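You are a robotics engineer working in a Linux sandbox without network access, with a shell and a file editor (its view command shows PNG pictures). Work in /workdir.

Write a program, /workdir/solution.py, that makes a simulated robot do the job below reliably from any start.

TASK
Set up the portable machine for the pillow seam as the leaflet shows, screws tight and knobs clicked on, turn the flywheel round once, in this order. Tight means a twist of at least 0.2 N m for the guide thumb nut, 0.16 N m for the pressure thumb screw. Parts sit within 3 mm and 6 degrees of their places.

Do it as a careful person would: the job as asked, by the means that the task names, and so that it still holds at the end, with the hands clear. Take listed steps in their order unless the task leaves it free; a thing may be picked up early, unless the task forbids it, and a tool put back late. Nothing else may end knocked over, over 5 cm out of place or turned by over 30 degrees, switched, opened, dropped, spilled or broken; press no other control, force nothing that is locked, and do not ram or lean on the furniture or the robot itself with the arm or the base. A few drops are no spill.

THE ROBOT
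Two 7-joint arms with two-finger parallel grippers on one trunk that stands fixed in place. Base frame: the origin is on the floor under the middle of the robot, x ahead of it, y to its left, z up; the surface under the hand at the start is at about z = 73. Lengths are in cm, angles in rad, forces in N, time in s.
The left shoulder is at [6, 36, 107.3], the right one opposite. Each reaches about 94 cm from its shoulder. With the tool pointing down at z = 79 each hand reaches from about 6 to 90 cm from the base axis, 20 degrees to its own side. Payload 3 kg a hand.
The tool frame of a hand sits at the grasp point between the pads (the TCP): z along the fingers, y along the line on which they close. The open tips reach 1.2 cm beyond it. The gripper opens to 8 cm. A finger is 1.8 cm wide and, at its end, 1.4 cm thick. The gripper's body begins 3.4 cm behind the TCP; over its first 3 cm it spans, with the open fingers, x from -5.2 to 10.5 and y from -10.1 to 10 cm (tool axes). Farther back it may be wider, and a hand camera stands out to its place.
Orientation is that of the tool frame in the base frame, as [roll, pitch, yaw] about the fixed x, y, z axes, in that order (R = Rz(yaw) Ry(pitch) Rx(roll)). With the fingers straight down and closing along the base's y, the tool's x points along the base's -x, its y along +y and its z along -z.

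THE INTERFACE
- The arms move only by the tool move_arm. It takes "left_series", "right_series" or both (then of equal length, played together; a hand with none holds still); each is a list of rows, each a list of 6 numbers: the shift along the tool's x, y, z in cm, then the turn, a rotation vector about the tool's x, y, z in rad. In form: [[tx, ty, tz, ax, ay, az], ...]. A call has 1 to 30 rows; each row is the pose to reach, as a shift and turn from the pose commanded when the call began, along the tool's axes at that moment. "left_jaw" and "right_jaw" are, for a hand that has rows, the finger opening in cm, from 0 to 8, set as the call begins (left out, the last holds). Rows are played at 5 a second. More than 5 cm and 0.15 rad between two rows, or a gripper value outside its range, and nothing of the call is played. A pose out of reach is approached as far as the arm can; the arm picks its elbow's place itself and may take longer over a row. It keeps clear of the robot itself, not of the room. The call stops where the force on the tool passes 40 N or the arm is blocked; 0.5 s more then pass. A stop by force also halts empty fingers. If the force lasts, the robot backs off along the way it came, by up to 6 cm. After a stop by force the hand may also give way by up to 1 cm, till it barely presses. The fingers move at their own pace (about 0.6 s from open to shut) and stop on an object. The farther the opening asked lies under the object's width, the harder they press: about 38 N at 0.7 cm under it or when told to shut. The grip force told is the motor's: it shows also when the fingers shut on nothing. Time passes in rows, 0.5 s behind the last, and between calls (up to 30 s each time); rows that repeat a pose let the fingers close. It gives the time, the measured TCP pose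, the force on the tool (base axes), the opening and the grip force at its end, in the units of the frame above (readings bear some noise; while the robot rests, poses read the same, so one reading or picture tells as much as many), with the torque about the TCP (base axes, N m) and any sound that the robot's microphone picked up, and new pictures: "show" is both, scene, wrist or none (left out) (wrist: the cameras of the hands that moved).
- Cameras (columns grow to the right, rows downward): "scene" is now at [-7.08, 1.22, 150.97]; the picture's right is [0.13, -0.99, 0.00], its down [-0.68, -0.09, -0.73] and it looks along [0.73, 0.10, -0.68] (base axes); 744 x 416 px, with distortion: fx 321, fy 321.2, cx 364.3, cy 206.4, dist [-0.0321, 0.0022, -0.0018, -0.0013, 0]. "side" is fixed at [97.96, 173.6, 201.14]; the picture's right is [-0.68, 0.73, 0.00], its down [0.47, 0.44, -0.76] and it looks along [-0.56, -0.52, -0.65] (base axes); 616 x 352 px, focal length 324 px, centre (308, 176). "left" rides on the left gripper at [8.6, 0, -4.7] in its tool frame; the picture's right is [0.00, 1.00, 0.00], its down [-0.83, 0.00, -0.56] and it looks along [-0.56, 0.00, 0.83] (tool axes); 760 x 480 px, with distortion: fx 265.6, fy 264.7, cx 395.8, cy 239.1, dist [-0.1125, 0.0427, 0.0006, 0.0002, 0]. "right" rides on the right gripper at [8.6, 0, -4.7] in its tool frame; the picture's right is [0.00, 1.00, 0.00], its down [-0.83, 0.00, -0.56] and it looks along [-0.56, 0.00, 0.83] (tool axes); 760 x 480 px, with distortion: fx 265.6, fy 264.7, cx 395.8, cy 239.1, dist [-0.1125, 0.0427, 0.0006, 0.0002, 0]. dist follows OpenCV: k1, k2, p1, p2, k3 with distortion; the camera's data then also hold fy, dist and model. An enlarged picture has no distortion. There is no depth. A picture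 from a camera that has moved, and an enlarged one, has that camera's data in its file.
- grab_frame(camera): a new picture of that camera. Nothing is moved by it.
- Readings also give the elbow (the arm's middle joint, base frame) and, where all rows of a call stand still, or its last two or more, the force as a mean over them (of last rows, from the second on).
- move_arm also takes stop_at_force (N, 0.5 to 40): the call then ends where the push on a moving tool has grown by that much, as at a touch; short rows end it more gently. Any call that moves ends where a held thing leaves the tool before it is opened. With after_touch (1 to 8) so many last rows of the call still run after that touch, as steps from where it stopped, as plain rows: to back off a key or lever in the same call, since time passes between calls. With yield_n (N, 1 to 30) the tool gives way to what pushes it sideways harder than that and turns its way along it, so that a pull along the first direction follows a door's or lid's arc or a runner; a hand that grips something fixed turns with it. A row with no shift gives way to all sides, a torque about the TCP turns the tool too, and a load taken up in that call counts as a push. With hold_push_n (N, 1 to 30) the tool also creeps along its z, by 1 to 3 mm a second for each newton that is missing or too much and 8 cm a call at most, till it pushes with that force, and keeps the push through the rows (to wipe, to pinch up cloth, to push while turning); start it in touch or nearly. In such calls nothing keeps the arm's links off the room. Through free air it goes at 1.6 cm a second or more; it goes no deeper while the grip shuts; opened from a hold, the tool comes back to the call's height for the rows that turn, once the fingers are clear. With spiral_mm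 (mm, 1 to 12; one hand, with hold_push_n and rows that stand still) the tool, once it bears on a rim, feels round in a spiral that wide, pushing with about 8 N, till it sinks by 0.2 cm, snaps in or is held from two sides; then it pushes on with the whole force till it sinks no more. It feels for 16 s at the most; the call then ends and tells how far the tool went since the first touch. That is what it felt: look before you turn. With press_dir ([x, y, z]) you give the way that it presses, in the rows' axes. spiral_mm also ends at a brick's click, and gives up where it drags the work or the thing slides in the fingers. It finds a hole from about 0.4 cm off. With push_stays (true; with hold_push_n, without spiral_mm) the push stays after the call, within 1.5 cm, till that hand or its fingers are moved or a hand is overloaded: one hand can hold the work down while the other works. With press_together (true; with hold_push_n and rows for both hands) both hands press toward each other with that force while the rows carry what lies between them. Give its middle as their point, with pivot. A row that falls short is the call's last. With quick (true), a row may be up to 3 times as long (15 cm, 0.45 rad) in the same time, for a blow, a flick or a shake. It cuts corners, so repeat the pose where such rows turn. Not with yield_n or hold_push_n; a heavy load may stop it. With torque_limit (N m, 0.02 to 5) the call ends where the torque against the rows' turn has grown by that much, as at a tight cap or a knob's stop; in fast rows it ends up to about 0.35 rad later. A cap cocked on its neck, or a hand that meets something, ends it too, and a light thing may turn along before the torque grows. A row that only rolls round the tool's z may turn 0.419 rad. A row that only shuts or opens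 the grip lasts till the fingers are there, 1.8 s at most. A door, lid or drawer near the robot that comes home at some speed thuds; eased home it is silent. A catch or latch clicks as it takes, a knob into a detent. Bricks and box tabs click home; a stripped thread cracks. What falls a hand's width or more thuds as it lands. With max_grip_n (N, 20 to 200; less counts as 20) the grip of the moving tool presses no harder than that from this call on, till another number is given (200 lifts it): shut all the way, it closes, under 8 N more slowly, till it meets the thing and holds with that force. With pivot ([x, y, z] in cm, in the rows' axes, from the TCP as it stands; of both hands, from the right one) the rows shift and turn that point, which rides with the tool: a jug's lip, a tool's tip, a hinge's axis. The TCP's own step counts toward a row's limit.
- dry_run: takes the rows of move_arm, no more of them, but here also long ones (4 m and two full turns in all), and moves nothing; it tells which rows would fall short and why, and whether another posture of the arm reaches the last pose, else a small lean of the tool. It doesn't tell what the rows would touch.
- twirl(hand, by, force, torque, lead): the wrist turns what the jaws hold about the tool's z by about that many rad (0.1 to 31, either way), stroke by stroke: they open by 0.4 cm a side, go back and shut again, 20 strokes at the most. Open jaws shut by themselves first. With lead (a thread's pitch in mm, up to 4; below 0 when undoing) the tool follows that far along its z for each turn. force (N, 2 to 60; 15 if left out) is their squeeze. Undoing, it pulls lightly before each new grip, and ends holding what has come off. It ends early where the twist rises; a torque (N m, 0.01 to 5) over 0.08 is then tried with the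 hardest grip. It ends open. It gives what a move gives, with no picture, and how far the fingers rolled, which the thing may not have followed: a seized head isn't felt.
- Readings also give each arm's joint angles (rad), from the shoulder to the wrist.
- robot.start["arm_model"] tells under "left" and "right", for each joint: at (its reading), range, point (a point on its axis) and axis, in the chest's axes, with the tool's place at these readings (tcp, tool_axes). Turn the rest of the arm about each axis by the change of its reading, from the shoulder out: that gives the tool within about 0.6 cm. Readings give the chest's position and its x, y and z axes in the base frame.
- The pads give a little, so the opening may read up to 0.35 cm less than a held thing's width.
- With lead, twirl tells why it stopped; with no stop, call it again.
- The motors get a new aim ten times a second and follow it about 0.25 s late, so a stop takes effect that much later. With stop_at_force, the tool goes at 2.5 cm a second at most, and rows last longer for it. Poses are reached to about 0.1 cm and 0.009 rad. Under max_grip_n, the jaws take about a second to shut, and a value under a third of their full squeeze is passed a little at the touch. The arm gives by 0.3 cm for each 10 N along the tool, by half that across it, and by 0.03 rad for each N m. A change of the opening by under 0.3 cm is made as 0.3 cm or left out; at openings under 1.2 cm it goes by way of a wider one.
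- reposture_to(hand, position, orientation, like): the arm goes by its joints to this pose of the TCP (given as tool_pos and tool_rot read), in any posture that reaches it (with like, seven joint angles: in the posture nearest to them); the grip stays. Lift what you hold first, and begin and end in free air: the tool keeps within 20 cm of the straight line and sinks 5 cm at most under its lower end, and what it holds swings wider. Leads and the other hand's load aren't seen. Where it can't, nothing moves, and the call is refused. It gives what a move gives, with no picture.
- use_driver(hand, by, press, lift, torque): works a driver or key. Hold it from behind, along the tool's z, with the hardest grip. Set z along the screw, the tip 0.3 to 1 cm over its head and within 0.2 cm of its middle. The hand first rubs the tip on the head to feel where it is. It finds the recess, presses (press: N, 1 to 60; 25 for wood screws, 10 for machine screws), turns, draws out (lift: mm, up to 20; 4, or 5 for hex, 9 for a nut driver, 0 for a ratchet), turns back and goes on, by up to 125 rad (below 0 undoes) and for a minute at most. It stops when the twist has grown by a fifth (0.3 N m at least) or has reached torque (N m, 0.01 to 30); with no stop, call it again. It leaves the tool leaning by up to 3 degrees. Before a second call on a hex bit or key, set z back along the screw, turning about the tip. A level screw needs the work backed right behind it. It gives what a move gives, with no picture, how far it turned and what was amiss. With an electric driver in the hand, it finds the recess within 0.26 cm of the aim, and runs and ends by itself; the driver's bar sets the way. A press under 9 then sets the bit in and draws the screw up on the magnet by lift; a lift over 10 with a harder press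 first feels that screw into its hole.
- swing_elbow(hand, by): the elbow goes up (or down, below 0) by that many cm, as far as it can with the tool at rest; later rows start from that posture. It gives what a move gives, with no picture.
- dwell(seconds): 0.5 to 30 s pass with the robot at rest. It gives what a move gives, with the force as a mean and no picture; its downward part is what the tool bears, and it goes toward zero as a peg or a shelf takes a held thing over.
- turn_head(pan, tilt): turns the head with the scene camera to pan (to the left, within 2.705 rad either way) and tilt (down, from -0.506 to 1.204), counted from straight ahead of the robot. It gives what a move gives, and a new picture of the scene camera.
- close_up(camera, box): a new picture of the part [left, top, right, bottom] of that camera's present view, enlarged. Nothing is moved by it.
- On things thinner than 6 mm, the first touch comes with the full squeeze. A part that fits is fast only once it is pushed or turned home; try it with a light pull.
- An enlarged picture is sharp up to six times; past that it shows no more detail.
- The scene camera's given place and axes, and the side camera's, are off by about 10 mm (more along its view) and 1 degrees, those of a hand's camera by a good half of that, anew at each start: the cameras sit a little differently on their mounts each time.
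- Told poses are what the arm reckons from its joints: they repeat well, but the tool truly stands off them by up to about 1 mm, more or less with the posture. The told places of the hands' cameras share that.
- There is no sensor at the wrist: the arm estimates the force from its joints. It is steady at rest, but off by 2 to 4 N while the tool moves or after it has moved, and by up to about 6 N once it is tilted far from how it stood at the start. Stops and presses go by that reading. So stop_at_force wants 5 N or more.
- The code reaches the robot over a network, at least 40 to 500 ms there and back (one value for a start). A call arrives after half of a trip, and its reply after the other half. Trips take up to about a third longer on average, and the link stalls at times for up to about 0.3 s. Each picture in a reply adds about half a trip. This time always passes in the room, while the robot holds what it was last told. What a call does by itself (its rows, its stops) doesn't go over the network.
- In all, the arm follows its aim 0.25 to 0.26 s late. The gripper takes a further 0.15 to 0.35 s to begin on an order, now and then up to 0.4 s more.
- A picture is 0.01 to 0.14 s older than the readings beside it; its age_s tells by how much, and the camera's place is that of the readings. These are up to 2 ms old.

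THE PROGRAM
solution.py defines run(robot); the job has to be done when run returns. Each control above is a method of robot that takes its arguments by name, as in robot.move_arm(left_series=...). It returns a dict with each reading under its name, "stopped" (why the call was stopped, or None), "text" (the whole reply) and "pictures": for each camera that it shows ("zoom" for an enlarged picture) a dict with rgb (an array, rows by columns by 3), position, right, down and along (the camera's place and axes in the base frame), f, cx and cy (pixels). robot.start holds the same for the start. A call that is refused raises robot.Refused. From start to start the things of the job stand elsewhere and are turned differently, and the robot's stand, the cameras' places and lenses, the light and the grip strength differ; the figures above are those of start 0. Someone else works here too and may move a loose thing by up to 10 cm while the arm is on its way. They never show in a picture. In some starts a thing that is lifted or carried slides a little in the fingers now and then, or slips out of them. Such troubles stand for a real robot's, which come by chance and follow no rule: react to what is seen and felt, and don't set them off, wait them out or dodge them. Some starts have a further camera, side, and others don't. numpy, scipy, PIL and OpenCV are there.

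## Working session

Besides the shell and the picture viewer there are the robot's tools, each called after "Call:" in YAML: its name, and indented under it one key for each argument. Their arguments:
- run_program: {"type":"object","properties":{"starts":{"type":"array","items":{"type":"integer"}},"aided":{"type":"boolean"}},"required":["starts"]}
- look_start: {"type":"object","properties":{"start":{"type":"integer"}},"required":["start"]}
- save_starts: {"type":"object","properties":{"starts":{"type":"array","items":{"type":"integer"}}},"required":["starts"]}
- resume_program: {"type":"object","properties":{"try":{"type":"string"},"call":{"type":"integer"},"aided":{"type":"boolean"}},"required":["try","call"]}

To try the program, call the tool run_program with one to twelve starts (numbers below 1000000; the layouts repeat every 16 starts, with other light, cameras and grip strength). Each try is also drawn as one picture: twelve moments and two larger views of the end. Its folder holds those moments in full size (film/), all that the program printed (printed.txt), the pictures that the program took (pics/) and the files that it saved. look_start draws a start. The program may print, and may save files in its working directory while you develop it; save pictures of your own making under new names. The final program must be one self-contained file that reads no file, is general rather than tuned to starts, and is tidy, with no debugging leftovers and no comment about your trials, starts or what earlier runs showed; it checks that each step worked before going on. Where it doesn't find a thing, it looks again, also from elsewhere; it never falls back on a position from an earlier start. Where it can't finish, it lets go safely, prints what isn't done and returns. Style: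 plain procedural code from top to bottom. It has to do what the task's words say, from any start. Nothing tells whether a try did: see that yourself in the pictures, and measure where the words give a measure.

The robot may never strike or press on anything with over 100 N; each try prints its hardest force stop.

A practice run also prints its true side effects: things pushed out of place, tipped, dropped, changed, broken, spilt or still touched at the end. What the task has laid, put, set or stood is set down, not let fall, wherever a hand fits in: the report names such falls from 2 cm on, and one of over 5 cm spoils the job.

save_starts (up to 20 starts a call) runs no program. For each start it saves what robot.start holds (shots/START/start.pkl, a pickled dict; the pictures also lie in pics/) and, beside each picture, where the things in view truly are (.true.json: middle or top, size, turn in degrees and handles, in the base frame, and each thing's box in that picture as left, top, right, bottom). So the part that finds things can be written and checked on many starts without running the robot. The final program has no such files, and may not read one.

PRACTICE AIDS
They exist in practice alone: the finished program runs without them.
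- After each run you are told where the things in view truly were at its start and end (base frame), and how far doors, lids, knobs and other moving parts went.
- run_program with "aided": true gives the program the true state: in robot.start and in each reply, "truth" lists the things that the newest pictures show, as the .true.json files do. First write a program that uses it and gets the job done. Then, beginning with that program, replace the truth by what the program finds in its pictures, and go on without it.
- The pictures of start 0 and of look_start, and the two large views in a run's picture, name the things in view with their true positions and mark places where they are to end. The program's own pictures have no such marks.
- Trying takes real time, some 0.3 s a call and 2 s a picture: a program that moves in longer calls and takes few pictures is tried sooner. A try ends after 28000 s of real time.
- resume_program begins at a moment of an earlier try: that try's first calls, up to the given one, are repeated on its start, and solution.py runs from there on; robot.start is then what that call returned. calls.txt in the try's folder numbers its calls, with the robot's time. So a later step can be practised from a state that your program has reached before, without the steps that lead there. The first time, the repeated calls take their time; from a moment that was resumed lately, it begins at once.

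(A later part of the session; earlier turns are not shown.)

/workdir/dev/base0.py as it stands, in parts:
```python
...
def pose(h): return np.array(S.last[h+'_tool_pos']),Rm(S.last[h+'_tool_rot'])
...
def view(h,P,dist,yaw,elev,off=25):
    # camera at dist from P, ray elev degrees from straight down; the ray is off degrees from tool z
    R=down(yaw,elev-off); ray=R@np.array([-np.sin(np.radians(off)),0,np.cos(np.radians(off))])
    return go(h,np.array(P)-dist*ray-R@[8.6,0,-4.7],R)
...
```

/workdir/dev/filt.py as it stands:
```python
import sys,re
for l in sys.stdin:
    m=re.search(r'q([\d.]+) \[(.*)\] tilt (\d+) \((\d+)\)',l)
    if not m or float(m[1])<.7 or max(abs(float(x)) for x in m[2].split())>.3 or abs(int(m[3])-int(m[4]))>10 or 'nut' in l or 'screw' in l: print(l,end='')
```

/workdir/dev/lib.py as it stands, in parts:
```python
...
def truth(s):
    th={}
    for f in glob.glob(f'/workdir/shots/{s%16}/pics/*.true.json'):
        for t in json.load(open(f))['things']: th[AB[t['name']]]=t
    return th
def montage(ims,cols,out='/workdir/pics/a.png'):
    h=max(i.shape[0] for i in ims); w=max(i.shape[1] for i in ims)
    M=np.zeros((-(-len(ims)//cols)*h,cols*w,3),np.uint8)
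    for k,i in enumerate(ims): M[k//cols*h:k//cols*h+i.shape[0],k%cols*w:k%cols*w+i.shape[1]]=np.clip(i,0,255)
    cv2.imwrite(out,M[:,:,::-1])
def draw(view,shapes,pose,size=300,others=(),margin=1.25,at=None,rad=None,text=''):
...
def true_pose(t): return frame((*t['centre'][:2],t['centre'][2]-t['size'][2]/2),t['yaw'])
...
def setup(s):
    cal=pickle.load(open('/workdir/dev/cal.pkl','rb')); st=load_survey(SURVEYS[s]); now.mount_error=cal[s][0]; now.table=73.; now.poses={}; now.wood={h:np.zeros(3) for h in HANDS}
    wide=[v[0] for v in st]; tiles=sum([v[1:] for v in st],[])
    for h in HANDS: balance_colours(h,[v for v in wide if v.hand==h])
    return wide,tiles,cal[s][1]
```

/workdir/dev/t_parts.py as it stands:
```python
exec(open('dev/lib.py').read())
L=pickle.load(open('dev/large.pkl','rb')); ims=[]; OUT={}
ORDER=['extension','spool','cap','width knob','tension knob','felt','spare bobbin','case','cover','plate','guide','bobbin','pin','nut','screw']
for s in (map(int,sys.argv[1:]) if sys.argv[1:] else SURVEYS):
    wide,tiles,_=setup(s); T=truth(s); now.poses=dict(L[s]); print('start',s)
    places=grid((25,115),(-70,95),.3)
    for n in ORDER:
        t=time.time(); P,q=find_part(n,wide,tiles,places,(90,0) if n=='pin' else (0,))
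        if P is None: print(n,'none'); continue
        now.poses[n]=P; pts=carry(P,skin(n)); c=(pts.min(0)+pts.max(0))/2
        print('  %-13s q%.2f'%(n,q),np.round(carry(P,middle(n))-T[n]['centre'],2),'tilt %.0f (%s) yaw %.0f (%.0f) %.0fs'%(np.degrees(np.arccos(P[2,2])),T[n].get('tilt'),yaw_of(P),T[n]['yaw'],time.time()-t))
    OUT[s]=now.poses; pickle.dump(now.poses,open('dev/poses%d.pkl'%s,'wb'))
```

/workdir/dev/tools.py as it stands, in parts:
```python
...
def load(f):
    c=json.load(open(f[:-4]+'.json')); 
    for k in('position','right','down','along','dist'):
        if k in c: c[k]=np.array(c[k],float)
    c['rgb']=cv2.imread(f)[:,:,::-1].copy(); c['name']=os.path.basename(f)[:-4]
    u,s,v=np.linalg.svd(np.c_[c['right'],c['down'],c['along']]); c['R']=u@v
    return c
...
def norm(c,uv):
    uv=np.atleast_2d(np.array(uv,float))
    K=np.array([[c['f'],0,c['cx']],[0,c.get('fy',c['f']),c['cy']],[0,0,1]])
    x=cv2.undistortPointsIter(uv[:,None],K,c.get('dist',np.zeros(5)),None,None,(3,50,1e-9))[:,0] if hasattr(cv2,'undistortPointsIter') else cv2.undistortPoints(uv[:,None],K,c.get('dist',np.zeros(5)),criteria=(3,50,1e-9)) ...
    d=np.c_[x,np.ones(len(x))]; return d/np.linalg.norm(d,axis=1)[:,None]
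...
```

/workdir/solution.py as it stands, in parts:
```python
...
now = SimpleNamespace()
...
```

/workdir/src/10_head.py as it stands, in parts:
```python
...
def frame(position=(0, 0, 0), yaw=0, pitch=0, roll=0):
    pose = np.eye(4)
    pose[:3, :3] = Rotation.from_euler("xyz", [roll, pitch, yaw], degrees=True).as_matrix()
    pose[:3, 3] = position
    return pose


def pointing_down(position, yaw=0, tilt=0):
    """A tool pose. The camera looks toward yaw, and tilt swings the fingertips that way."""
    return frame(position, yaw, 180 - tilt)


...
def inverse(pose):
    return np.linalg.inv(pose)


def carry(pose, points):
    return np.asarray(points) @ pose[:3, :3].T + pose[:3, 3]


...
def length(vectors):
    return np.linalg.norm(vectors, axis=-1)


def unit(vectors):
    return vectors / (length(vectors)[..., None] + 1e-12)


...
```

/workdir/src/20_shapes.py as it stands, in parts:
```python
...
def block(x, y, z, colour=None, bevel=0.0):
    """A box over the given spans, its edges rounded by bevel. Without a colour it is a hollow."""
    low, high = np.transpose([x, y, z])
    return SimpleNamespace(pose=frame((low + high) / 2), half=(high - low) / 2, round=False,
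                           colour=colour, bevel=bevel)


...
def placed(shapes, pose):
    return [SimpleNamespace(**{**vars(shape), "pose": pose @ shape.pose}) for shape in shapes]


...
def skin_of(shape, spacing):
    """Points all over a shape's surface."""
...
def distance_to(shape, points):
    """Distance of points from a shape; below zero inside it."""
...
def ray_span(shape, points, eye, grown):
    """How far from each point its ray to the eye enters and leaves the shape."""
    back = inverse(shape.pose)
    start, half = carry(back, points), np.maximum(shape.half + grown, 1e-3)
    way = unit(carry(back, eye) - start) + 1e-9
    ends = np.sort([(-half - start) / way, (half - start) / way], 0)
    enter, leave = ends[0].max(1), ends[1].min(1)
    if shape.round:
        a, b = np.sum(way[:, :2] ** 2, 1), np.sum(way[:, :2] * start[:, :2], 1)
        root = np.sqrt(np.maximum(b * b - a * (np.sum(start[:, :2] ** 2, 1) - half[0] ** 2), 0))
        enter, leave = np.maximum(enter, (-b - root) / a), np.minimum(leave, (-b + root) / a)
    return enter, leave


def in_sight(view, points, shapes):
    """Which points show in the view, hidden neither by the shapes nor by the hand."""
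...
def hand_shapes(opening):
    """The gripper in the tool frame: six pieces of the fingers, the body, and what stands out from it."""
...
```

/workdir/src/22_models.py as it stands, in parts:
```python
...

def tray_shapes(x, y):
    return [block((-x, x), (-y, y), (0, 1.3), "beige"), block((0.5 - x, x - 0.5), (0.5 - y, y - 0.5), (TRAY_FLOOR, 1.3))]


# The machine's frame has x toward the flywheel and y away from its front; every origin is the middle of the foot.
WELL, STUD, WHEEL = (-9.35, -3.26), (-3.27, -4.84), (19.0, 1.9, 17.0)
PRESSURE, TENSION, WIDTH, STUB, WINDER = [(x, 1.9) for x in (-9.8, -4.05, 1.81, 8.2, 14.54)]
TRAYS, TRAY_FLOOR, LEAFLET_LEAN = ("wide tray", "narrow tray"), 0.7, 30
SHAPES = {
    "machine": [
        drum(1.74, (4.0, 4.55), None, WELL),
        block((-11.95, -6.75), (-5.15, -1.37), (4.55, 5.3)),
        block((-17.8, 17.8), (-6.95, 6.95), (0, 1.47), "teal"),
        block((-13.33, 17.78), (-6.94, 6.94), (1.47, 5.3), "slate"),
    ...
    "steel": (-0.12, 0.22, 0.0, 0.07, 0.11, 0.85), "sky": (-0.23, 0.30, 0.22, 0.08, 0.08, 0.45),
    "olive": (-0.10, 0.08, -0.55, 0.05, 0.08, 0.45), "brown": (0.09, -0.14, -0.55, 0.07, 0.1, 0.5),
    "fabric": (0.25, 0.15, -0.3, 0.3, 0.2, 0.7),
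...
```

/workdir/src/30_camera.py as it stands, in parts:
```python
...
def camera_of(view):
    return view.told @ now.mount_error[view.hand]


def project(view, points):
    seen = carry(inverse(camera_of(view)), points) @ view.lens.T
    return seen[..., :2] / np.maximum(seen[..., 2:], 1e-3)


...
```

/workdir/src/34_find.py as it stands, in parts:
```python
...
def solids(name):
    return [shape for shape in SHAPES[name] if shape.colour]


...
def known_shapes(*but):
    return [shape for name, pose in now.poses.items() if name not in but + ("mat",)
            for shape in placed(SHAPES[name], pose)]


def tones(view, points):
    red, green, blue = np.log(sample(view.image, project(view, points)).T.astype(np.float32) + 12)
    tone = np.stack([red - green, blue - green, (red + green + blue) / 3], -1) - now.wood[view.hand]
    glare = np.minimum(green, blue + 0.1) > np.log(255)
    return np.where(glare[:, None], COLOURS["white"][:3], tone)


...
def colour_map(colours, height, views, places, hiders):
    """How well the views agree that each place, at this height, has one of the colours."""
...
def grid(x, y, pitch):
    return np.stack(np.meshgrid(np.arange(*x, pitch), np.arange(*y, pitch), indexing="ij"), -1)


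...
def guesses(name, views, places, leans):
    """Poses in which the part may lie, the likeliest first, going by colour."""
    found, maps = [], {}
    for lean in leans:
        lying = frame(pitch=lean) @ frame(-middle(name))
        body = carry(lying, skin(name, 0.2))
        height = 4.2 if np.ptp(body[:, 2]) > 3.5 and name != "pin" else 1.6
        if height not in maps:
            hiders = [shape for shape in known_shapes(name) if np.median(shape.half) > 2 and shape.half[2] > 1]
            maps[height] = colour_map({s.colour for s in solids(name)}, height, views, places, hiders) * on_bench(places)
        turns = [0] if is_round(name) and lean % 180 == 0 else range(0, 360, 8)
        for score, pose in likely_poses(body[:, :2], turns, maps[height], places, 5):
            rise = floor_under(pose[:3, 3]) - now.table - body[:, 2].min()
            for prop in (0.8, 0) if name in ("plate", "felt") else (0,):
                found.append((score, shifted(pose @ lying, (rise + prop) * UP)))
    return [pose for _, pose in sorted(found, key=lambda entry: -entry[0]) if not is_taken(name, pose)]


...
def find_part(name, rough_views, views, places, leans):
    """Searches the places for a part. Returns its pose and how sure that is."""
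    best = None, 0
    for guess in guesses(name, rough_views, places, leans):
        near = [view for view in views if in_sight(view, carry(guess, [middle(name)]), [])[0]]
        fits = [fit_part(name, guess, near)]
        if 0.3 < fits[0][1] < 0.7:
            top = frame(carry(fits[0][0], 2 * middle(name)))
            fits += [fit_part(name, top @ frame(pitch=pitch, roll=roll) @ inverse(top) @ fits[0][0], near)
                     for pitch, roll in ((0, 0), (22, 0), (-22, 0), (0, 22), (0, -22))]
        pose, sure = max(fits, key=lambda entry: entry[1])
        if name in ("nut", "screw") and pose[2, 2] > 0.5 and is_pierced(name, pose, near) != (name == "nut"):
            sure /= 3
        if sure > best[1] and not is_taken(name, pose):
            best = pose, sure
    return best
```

```bash
cd /workdir; kill -- -$(cat /tmp/bash_jobs.1000/b8dffe3b787d/pid); sed -i '1s/^/import os; os.environ["OPENBLAS_NUM_THREADS"]="1"\n/' dev/lib.py; timeout 500 python3 -m cProfile -s tottime dev/t_parts.py 0 | head -40
```

```text
start 0
  extension     q0.89 [ 0.01  0.1  -0.05] tilt 0 (0) yaw -90 (-90) 6s
  spool         q0.87 [ 0.01 -0.13 -0.01] tilt 1 (0) yaw 0 (144) 9s
  cap           q0.73 [ 0.02 -0.07  0.17] tilt 1 (0) yaw 0 (59) 5s
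  width knob    q0.83 [ 0.18  0.09 -0.16] tilt 7 (0) yaw -0 (-126) 5s
  tension knob  q0.87 [ 0.03  0.05 -0.02] tilt 5 (0) yaw -0 (170) 5s
  felt          q0.76 [ 0.02 -0.03  0.03] tilt 2 (0) yaw -0 (-90) 5s
  spare bobbin  q0.84 [ 0.02 -0.05  0.03] tilt 0 (0) yaw -0 (-5) 5s
  case          q0.84 [ 0.06  0.09 -0.1 ] tilt 1 (0) yaw 0 (-90) 5s
  cover         q0.69 [ 0.03  0.09 -0.09] tilt 2 (0) yaw 90 (-90) 15s
  plate         q0.88 [0.04 0.1  0.02] tilt 1 (0) yaw -90 (-90) 24s
  guide         q0.85 [ 0.01  0.01 -0.03] tilt 2 (0) yaw -90 (-90) 11s
  bobbin        q0.95 [ 0.04  0.1  -0.05] tilt 2 (0) yaw 0 (9) 8s
  pin           q0.80 [ 0.03 -0.09  0.04] tilt 97 (99) yaw -29 (-148) 16s
  nut           q0.86 [ 0.04  0.08 -0.09] tilt 24 (27) yaw -10 (92) 6s
  screw         q0.77 [ 0.07 -0.05  0.1 ] tilt 1 (0) yaw -0 (113) 6s
         17377203 function calls (17312918 primitive calls) in 130.900 seconds

   Ordered by: internal time

   ncalls  tottime  percall  cumtime  percall filename:lineno(function)
   569808   34.000    0.000   34.000    0.000 {method 'reduce' of 'numpy.ufunc' objects}
    79199   28.328    0.000   28.328    0.000 {method 'sort' of 'numpy.ndarray' objects}
   220764   13.556    0.000   13.583    0.000 10_head.py:51(carry)
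    24778   11.802    0.000   21.981    0.001 30_camera.py:19(project)
    79197    6.969    0.000   70.380    0.001 20_shapes.py:66(ray_span)
    14073    6.787    0.000   41.679    0.003 32_fit.py:16(edge_offsets)
     9342    2.901    0.000   76.618    0.008 20_shapes.py:80(in_sight)
   191097    2.482    0.000    8.489    0.000 _linalg.py:2623(norm)
    15436    1.938    0.000    1.938    0.000 {remap}
    79600    1.769    0.000    1.769    0.000 {method 'copy' of 'numpy.ndarray' objects}
      236    1.729    0.007    1.729    0.007 {filter2D}
   316403    1.705    0.000    1.705    0.000 {built-in method numpy.asanyarray}
   117240    1.329    0.000    7.640    0.000 10_head.py:69(unit)
      213    1.021    0.005   59.295    0.278 32_fit.py:33(fit)
    68306    0.952    0.000    3.139    0.000 numeric.py:1556(cross)
   457906    0.790    0.000    1.219    0.000 numeric.py:1420(normalize_axis_tuple)
   124175    0.765    0.000    1.640    0.000 _linalg.py:557(inv)
       50    0.581    0.012    0.581    0.012 {imread}
   204918    0.516    0.000    1.870    0.000 numeric.py:1482(moveaxis)
```

```bash
cd /workdir; python3 - <<'E'
s=open('src/10_head.py').read()
s=s.replace('''    return np.linalg.norm(vectors, axis=-1)''','''    return np.sqrt(np.einsum("...i,...i", vectors, vectors))''')
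s=s.replace('''    return np.asarray(points) @ pose[:3, :3].T + pose[:3, 3]''','''    return (pose[:3, :3] @ np.reshape(points, (-1, 3)).T + pose[:3, 3:]).T.reshape(np.shape(points))''')
open('src/10_head.py','w').write(s)
s=open('src/20_shapes.py').read()
s=s.replace('''    start, half = carry(back, points), np.maximum(shape.half + grown, 1e-3)
    way = unit(carry(back, eye) - start) + 1e-9
    ends = np.sort([(-half - start) / way, (half - start) / way], 0)
    enter, leave = ends[0].max(1), ends[1].min(1)
''','''    start, half = carry(back, points), np.maximum(shape.half + grown, 1e-3)
    way = unit(carry(back, eye) - start) + 1e-9
    centre, width = -start / way, half / abs(way)
    enter, leave = (centre - width).max(1), (centre + width).min(1)
''')
open('src/20_shapes.py','w').write(s)
s=open('src/30_camera.py').read()
s=s.replace('''    seen = carry(inverse(camera_of(view)), points) @ view.lens.T
''','''    seen = carry(view.lens @ inverse(camera_of(view))[:3], points)
''')
open('src/30_camera.py','w').write(s)
s=open('src/34_find.py').read()
s=s.replace('''            best = pose, sure
    return best''','''            best = pose, sure
        if best[1] > 0.8:
            break
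    return best''').replace("if 0.3 < fits[0][1] < 0.7:","if max(0.3, best[1] - 0.2) < fits[0][1] < 0.7:")
open('src/34_find.py','w').write(s)
E
timeout 500 python3 -m cProfile -s tottime dev/t_parts.py 3 | head -30
```

```text
start 3
  extension     q0.93 [ 0.04  0.04 -0.02] tilt 1 (0) yaw -87 (93) 1s
  spool         q0.86 [ 0.04 -0.15  0.11] tilt 1 (0) yaw 0 (-124) 1s
  cap           q0.65 [-0.04  0.01  0.05] tilt 5 (0) yaw -1 (-102) 2s
  width knob    q0.84 [ 0.07 -0.17  0.19] tilt 1 (0) yaw 0 (78) 1s
  tension knob  q0.76 [-0.05  0.02 -0.  ] tilt 8 (0) yaw -0 (-132) 1s
  felt          q0.76 [ 0.06 -0.16  0.11] tilt 3 (0) yaw 0 (-90) 1s
  spare bobbin  q0.82 [ 0.05 -0.16  0.12] tilt 1 (0) yaw -0 (179) 1s
  case          q0.85 [ 0.04  0.   -0.05] tilt 0 (0) yaw -0 (94) 1s
  cover         q0.70 [ 0.05  0.07 -0.06] tilt 1 (0) yaw 90 (-90) 4s
  plate         q0.92 [0.04 0.03 0.03] tilt 0 (0) yaw -90 (-90) 2s
  guide         q0.41 [-10.91  -2.32  -0.  ] tilt 10 (0) yaw -2 (-90) 4s
  bobbin        q0.93 [ 0.02  0.06 -0.01] tilt 2 (0) yaw 0 (50) 3s
  pin           q0.69 [ 0.03 -0.14 -0.07] tilt 0 (0) yaw 0 (-90) 5s
  nut           q0.86 [ 0.03  0.07 -0.03] tilt 3 (0) yaw 0 (-90) 2s
  screw         q0.63 [ 0.05 -0.15 -0.06] tilt 7 (0) yaw -2 (-150) 1s
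         10838746 function calls (10802564 primitive calls) in 29.001 seconds

   Ordered by: internal time

   ncalls  tottime  percall  cumtime  percall filename:lineno(function)
   219665    4.831    0.000    4.831    0.000 {method 'reduce' of 'numpy.ufunc' objects}
     8808    3.564    0.000   11.910    0.001 32_fit.py:16(edge_offsets)
   121281    2.183    0.000    2.477    0.000 10_head.py:51(carry)
    40926    2.156    0.000    6.356    0.000 20_shapes.py:66(ray_span)
      236    1.600    0.007    1.600    0.007 {filter2D}
     5597    1.116    0.000    9.080    0.002 20_shapes.py:80(in_sight)
     9741    0.945    0.000    0.945    0.000 {remap}
   110176    0.931    0.000    0.931    0.000 {built-in method numpy._core._multiarray_umath.c_einsum}
    29917    0.774    0.000    0.774    0.000 {method 'ravel' of 'numpy.ndarray' objects}
```

```bash
cd /workdir; cat > dev/t9.py <<'E'
exec(open('dev/lib.py').read())
L=pickle.load(open('dev/large.pkl','rb')); ims=[]
for s in (0,3,9,10):
    wide,tiles,cloud=setup(s); T=truth(s); now.poses=L[s]
    for n in('guide',):
        c=np.array(T[n]['centre']); vs=sorted([v for v in tiles if in_sight(v,c[None]+[0,0,1],known_shapes())[0]],key=lambda v:length(v.told[:3,3]-c))
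        vs=(vs*3)[:5]
        for v in vs: ims.append(draw(v,SHAPES['mat'],frame(),170,at=c,rad=6)); print(s,np.median(tones(v,carry(true_pose(T[n]),[(.6,-2.2,1),(.6,-1.5,1),(.6,-3,1)])),0),np.median(tones(v,carry(true_pose(T[n]),[(2,2.2,0),(2,1.5,0),(2,3,0)])),0))
        pl=grid((c[0]-25,c[0]+26),(c[1]-25,c[1]+26),.3)
        ims.append(np.repeat(colour_map(['olive'],1.6,wide,pl,placed(SHAPES['machine'],now.poses['machine']))[:170,:170,None]*255,3,2))
montage(ims,6)
E
python3 dev/t9.py
```

```text
0 [-0.096  0.076 -0.465] [-0.064  0.078 -0.139]
0 [-0.09   0.078 -0.516] [-0.063  0.09  -0.198]
0 [-0.116  0.132 -0.117] [-0.067  0.073 -0.215]
0 [-0.081  0.101 -0.788] [-0.065  0.096 -0.072]
0 [-0.117  0.143 -0.398] [-0.072  0.103  0.151]
3 [-0.102  0.088 -0.234] [-0.053  0.081 -0.052]
3 [-0.114  0.144  0.5  ] [-0.06   0.076  0.092]
3 [-0.095  0.097 -0.546] [-0.062  0.09   0.048]
3 [-0.113  0.141  0.123] [-0.156  0.304 -2.381]
3 [-0.102  0.088 -0.234] [-0.053  0.081 -0.052]
9 [-0.086  0.044 -0.611] [-0.055  0.063  0.083]
9 [-0.102  0.098 -0.449] [-0.063  0.056  0.029]
9 [-0.098  0.054 -0.592] [-0.063  0.077  0.129]
9 [-0.112  0.082 -0.496] [-0.054  0.08   0.095]
9 [-0.086  0.044 -0.611] [-0.055  0.063  0.083]
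10 [-0.082  0.067 -0.668] [-0.006  0.029  0.03 ]
10 [-0.089  0.068 -0.725] [-0.008  0.017  0.04 ]
10 [-0.081  0.061 -0.829] [-0.005  0.016  0.069]
10 [-0.097  0.093 -0.51 ] [ 0.    -0.011  0.18 ]
10 [-0.101  0.084 -0.719] [-0.006  0.017  0.139]
```

View /workdir/pics/a.png

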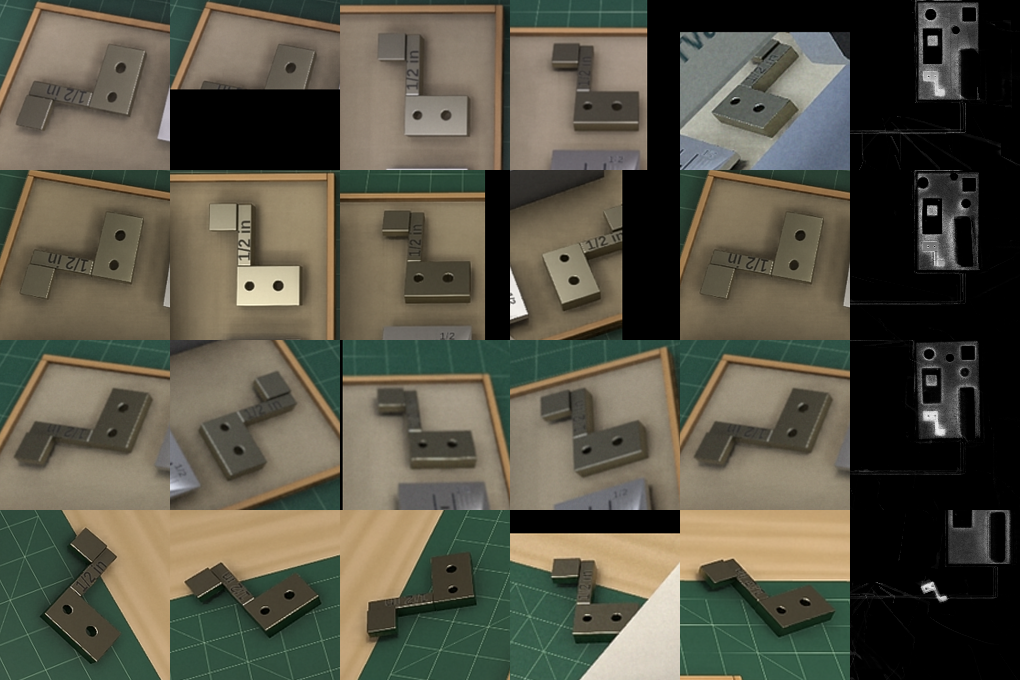

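```bash
cd /workdir; sed -i 's/"olive": (-0.10, 0.08, -0.55, 0.05, 0.08, 0.45)/"olive": (-0.103, 0.09, -0.35, 0.03, 0.07, 0.8)/' src/22_models.py; python3 - <<'E'
s=open('/workdir/src/34_find.py').read()
s=s.replace("maps[height], places, 5):","maps[height], places, 6 if len(turns) == 1 else 12):")
open('/workdir/src/34_find.py','w').write(s)
E
(python3 dev/t_parts.py 0 1 3 6 > /tmp/o1 &  python3 dev/t_parts.py 9 10 13 > /tmp/o2; wait); cat /tmp/o1 /tmp/o2 | python3 dev/filt.py
```

```text
start 0
  cover         q0.69 [ 0.03  0.09 -0.09] tilt 2 (0) yaw 90 (-90) 8s
  nut           q0.86 [ 0.04  0.08 -0.09] tilt 24 (27) yaw -10 (92) 1s
  screw         q0.77 [ 0.07 -0.05  0.1 ] tilt 1 (0) yaw -0 (113) 1s
start 1
  cap           q0.70 [0.04 0.02 0.11] tilt 11 (0) yaw 2 (-82) 1s
  guide         q0.75 [-0.36  0.12 -0.1 ] tilt 4 (0) yaw -162 (-162) 4s
  nut           q0.82 [-0.16  0.16 -0.  ] tilt 2 (0) yaw 3 (37) 0s
  screw         q0.75 [ 0.2  -0.   -0.13] tilt 17 (0) yaw 0 (-93) 1s
start 3
  cap           q0.65 [-0.04  0.01  0.05] tilt 5 (0) yaw -1 (-102) 1s
  pin           q0.69 [ 0.03 -0.14 -0.07] tilt 0 (0) yaw 0 (-90) 5s
  nut           q0.86 [ 0.03  0.07 -0.03] tilt 3 (0) yaw 0 (-90) 1s
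  screw         q0.63 [ 0.05 -0.15 -0.06] tilt 7 (0) yaw -2 (-150) 1s
start 6
  width knob    q0.80 [ 0.02 -0.11 -0.13] tilt 11 (0) yaw -1 (-16) 0s
  nut           q0.87 [0.06 0.09 0.02] tilt 4 (0) yaw -0 (22) 0s
  screw         q0.70 [-0.11 -0.12  0.14] tilt 2 (0) yaw -1 (-18) 2s
start 9
  nut           q0.79 [-0.07  0.07  0.02] tilt 1 (0) yaw 0 (-89) 1s
  screw         q0.75 [0.11 0.06 0.05] tilt 1 (0) yaw 0 (-165) 1s
start 10
  cover         q0.66 [0.09 0.12 0.01] tilt 1 (0) yaw 90 (-90) 9s
  nut           q0.80 [0.08 0.13 0.09] tilt 2 (0) yaw 0 (-90) 1s
  screw         q0.81 [-0.04 -0.01 -0.15] tilt 1 (0) yaw -0 (163) 0s
start 13
  nut           q0.77 [-0.05  0.04 -0.05] tilt 2 (0) yaw 0 (128) 1s
  screw         q0.79 [ 0.   -0.14  0.  ] tilt 5 (0) yaw -0 (-146) 1s
```

```bash
cd /workdir; python3 - <<'E'
s=open('src/22_models.py').read()
i=s.index('def tray_shapes'); j=s.index("# The machine's frame")
s=s[:i]+'''def tray_shapes(x, y):
    rims = [block((-x, x), (y - 0.5, y), (0, 1.3), "beige"), block((x - 0.5, x), (-y, y), (0, 1.3), "beige")]
    return [block((0.5 - x, x - 0.5), (0.5 - y, y - 0.5), (0, TRAY_FLOOR), "beige"), *rims, *placed(rims, frame(yaw=180))]


'''+s[j:]
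open('src/22_models.py','w').write(s)
E
cat > dev/t9.py <<'E'
exec(open('dev/lib.py').read())
for name,p,op in(('case',(*WELL,6.65),4.2),('nut',(*STUD,7.9),3.3),('guide',(-3.93,-4.84,6.8),5.2),('cover',(*WELL,7.5),3),('plate',(-9.34,-3.55,6.7),6.4),('plate',(-9.34,-5.5,6.7),6.4)):
    pts=np.vstack([skin_of(s,.5) for s in hand_shapes(op)[6:]]); print(name)
    for t in (15,20,24,28,30,32,34):
        print(t,np.round([min(distance_to(s,carry(pointing_down(p,90+y,t),pts)).min() for s in solids('machine')) for y in range(-45,76,15)],1))
print(pickle.load(open('runs/015_start0/log.pkl','rb'))[2]['right'])
E
python3 dev/t9.py
```

```text
case
15 [-1.8 -2.1 -1.9 -1.6 -1.9 -2.4 -2.6 -2.6 -2.6]
20 [-1.7 -1.8 -1.6 -1.3 -1.5 -1.8 -2.6 -2.6 -2.6]
24 [-1.5 -1.5 -1.3 -0.8 -1.3 -1.5 -2.4 -2.6 -2.5]
28 [-1.2 -1.2 -0.9 -0.4 -0.9 -1.2 -2.2 -2.6 -2.6]
30 [-1.1 -1.  -0.6 -0.2 -0.6 -1.  -2.  -2.6 -2.6]
32 [-0.9 -0.8 -0.4  0.1 -0.4 -0.8 -1.8 -2.6 -2.6]
34 [-0.7 -0.6 -0.2  0.3 -0.2 -0.6 -1.7 -2.6 -2.6]
nut
15 [-2.3 -1.5 -0.2  0.2 -0.2 -1.4 -2.6 -2.5 -2.6]
20 [-2.3 -1.2  0.3  0.7  0.3 -0.8 -2.4 -2.6 -2.6]
24 [-2.3 -1.   0.7  1.1  0.7 -0.5 -2.2 -2.6 -2.6]
28 [-2.2 -0.9  1.   1.5  1.  -0.  -1.8 -2.6 -2.6]
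30 [-2.  -0.8  1.1  1.6  1.2  0.1 -1.6 -2.6 -2.6]
32 [-1.9 -0.7  1.3  1.8  1.3  0.3 -1.5 -2.6 -2.6]
34 [-1.8 -0.7  1.4  2.   1.5  0.5 -1.3 -2.6 -2.6]
guide
15 [-2.2 -1.1  0.1  0.5  0.1 -1.1 -2.6 -2.6 -2.6]
20 [-2.1 -0.8  0.7  0.6  0.7 -0.5 -2.4 -2.6 -2.6]
24 [-1.8 -0.6  1.   0.9  1.1 -0.2 -2.  -2.6 -2.6]
28 [-1.6 -0.4  1.2  1.3  1.5  0.3 -1.5 -2.4 -2.6]
30 [-1.5 -0.3  1.4  1.5  1.7  0.6 -1.3 -2.3 -2.6]
32 [-1.4 -0.3  1.5  1.7  1.9  0.8 -1.2 -2.2 -2.6]
34 [-1.2 -0.2  1.6  2.   2.1  1.1 -0.9 -2.  -2.6]
cover
15 [-1.8 -2.2 -2.  -1.8 -2.  -2.5 -2.6 -2.6 -2.6]
20 [-1.8 -1.9 -1.7 -1.3 -1.6 -1.9 -2.6 -2.6 -2.6]
24 [-1.5 -1.5 -1.3 -0.8 -1.3 -1.5 -2.6 -2.6 -2.6]
28 [-1.2 -1.2 -0.9 -0.4 -0.9 -1.2 -2.5 -2.6 -2.6]
30 [-1.1 -1.  -0.6 -0.2 -0.6 -1.  -2.4 -2.6 -2.6]
32 [-0.9 -0.8 -0.4  0.1 -0.4 -0.8 -2.4 -2.6 -2.6]
34 [-0.7 -0.6 -0.2  0.3 -0.2 -0.6 -2.1 -2.6 -2.5]
plate
15 [-1.7 -1.9 -1.7 -1.4 -1.7 -2.1 -2.6 -2.6 -2.6]
20 [-1.5 -1.5 -1.4 -1.  -1.4 -1.6 -2.6 -2.6 -2.6]
24 [-1.2 -1.3 -1.  -0.5 -1.  -1.3 -2.4 -2.6 -2.5]
28 [-0.9 -0.9 -0.6 -0.1 -0.6 -0.9 -2.1 -2.5 -2.6]
30 [-0.8 -0.7 -0.4  0.1 -0.4 -0.7 -2.  -2.6 -2.6]
32 [-0.6 -0.5 -0.1  0.4 -0.1 -0.5 -1.9 -2.6 -2.6]
34 [-0.4 -0.3  0.1  0.6  0.1 -0.3 -1.7 -2.5 -2.6]
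plate
15 [ 0.  -0.1  0.   0.4  0.  -0.6 -2.4 -2.6 -2.6]
20 [ 0.4  0.3  0.5  1.   0.5 -0.  -1.9 -2.6 -2.6]
24 [ 0.7  0.7  0.9  1.4  0.9  0.4 -1.5 -2.4 -2.6]
28 [ 1.   1.1  1.4  1.9  1.4  0.9 -1.  -2.1 -2.6]
30 [ 1.1  1.3  1.6  2.1  1.6  1.  -0.8 -2.  -2.6]
32 [ 1.2  1.5  1.8  2.3  1.7  0.9 -0.7 -1.9 -2.6]
34 [ 1.3  1.7  2.   2.5  1.7  0.9 -0.5 -1.7 -2.6]
{'at': [0.43825, 0.22166, 0.08168, 1.66801, -0.01902, 1.25245, 0.52412], 'range': [[-2.86234, 2.86234], [-1.72788, 1.72788], [-2.86234, 2.86234], [0.10472, 3.03687], [-2.86234, 2.86234], [-0.57596, 3.12414], [-3.64774, 2.07694]], 'point': [[6.0, -36.0, 0.0], [6.0, -36.0, 0.0], [12.29, -33.05, 30.83], [19.27, -29.04, 29.02], [53.16, -9.64, 24.84], [53.16, -9.64, 24.84], [60.79, -5.24, 14.15]], 'axis': [[0.0, 0.0, 1.0], [-0.4243, 0.9055, 0.0], [0.1991, 0.0933, 0.9755], [-0.495, 0.8687, 0.0179], [0.8225, 0.4751, -0.3127], [-0.5002, 0.8659, -0.0001], [0.0003, 0.0001, -1.0]], 'slides': [False, False, False, False, False, False, False], 'tcp': [60.79, -5.23, 4.15], 'tool_axes': [[-1.0, 0.0003, -0.0003], [0.0003, 1.0, 0.0001], [0.0003, 0.0001, -1.0]]}
```

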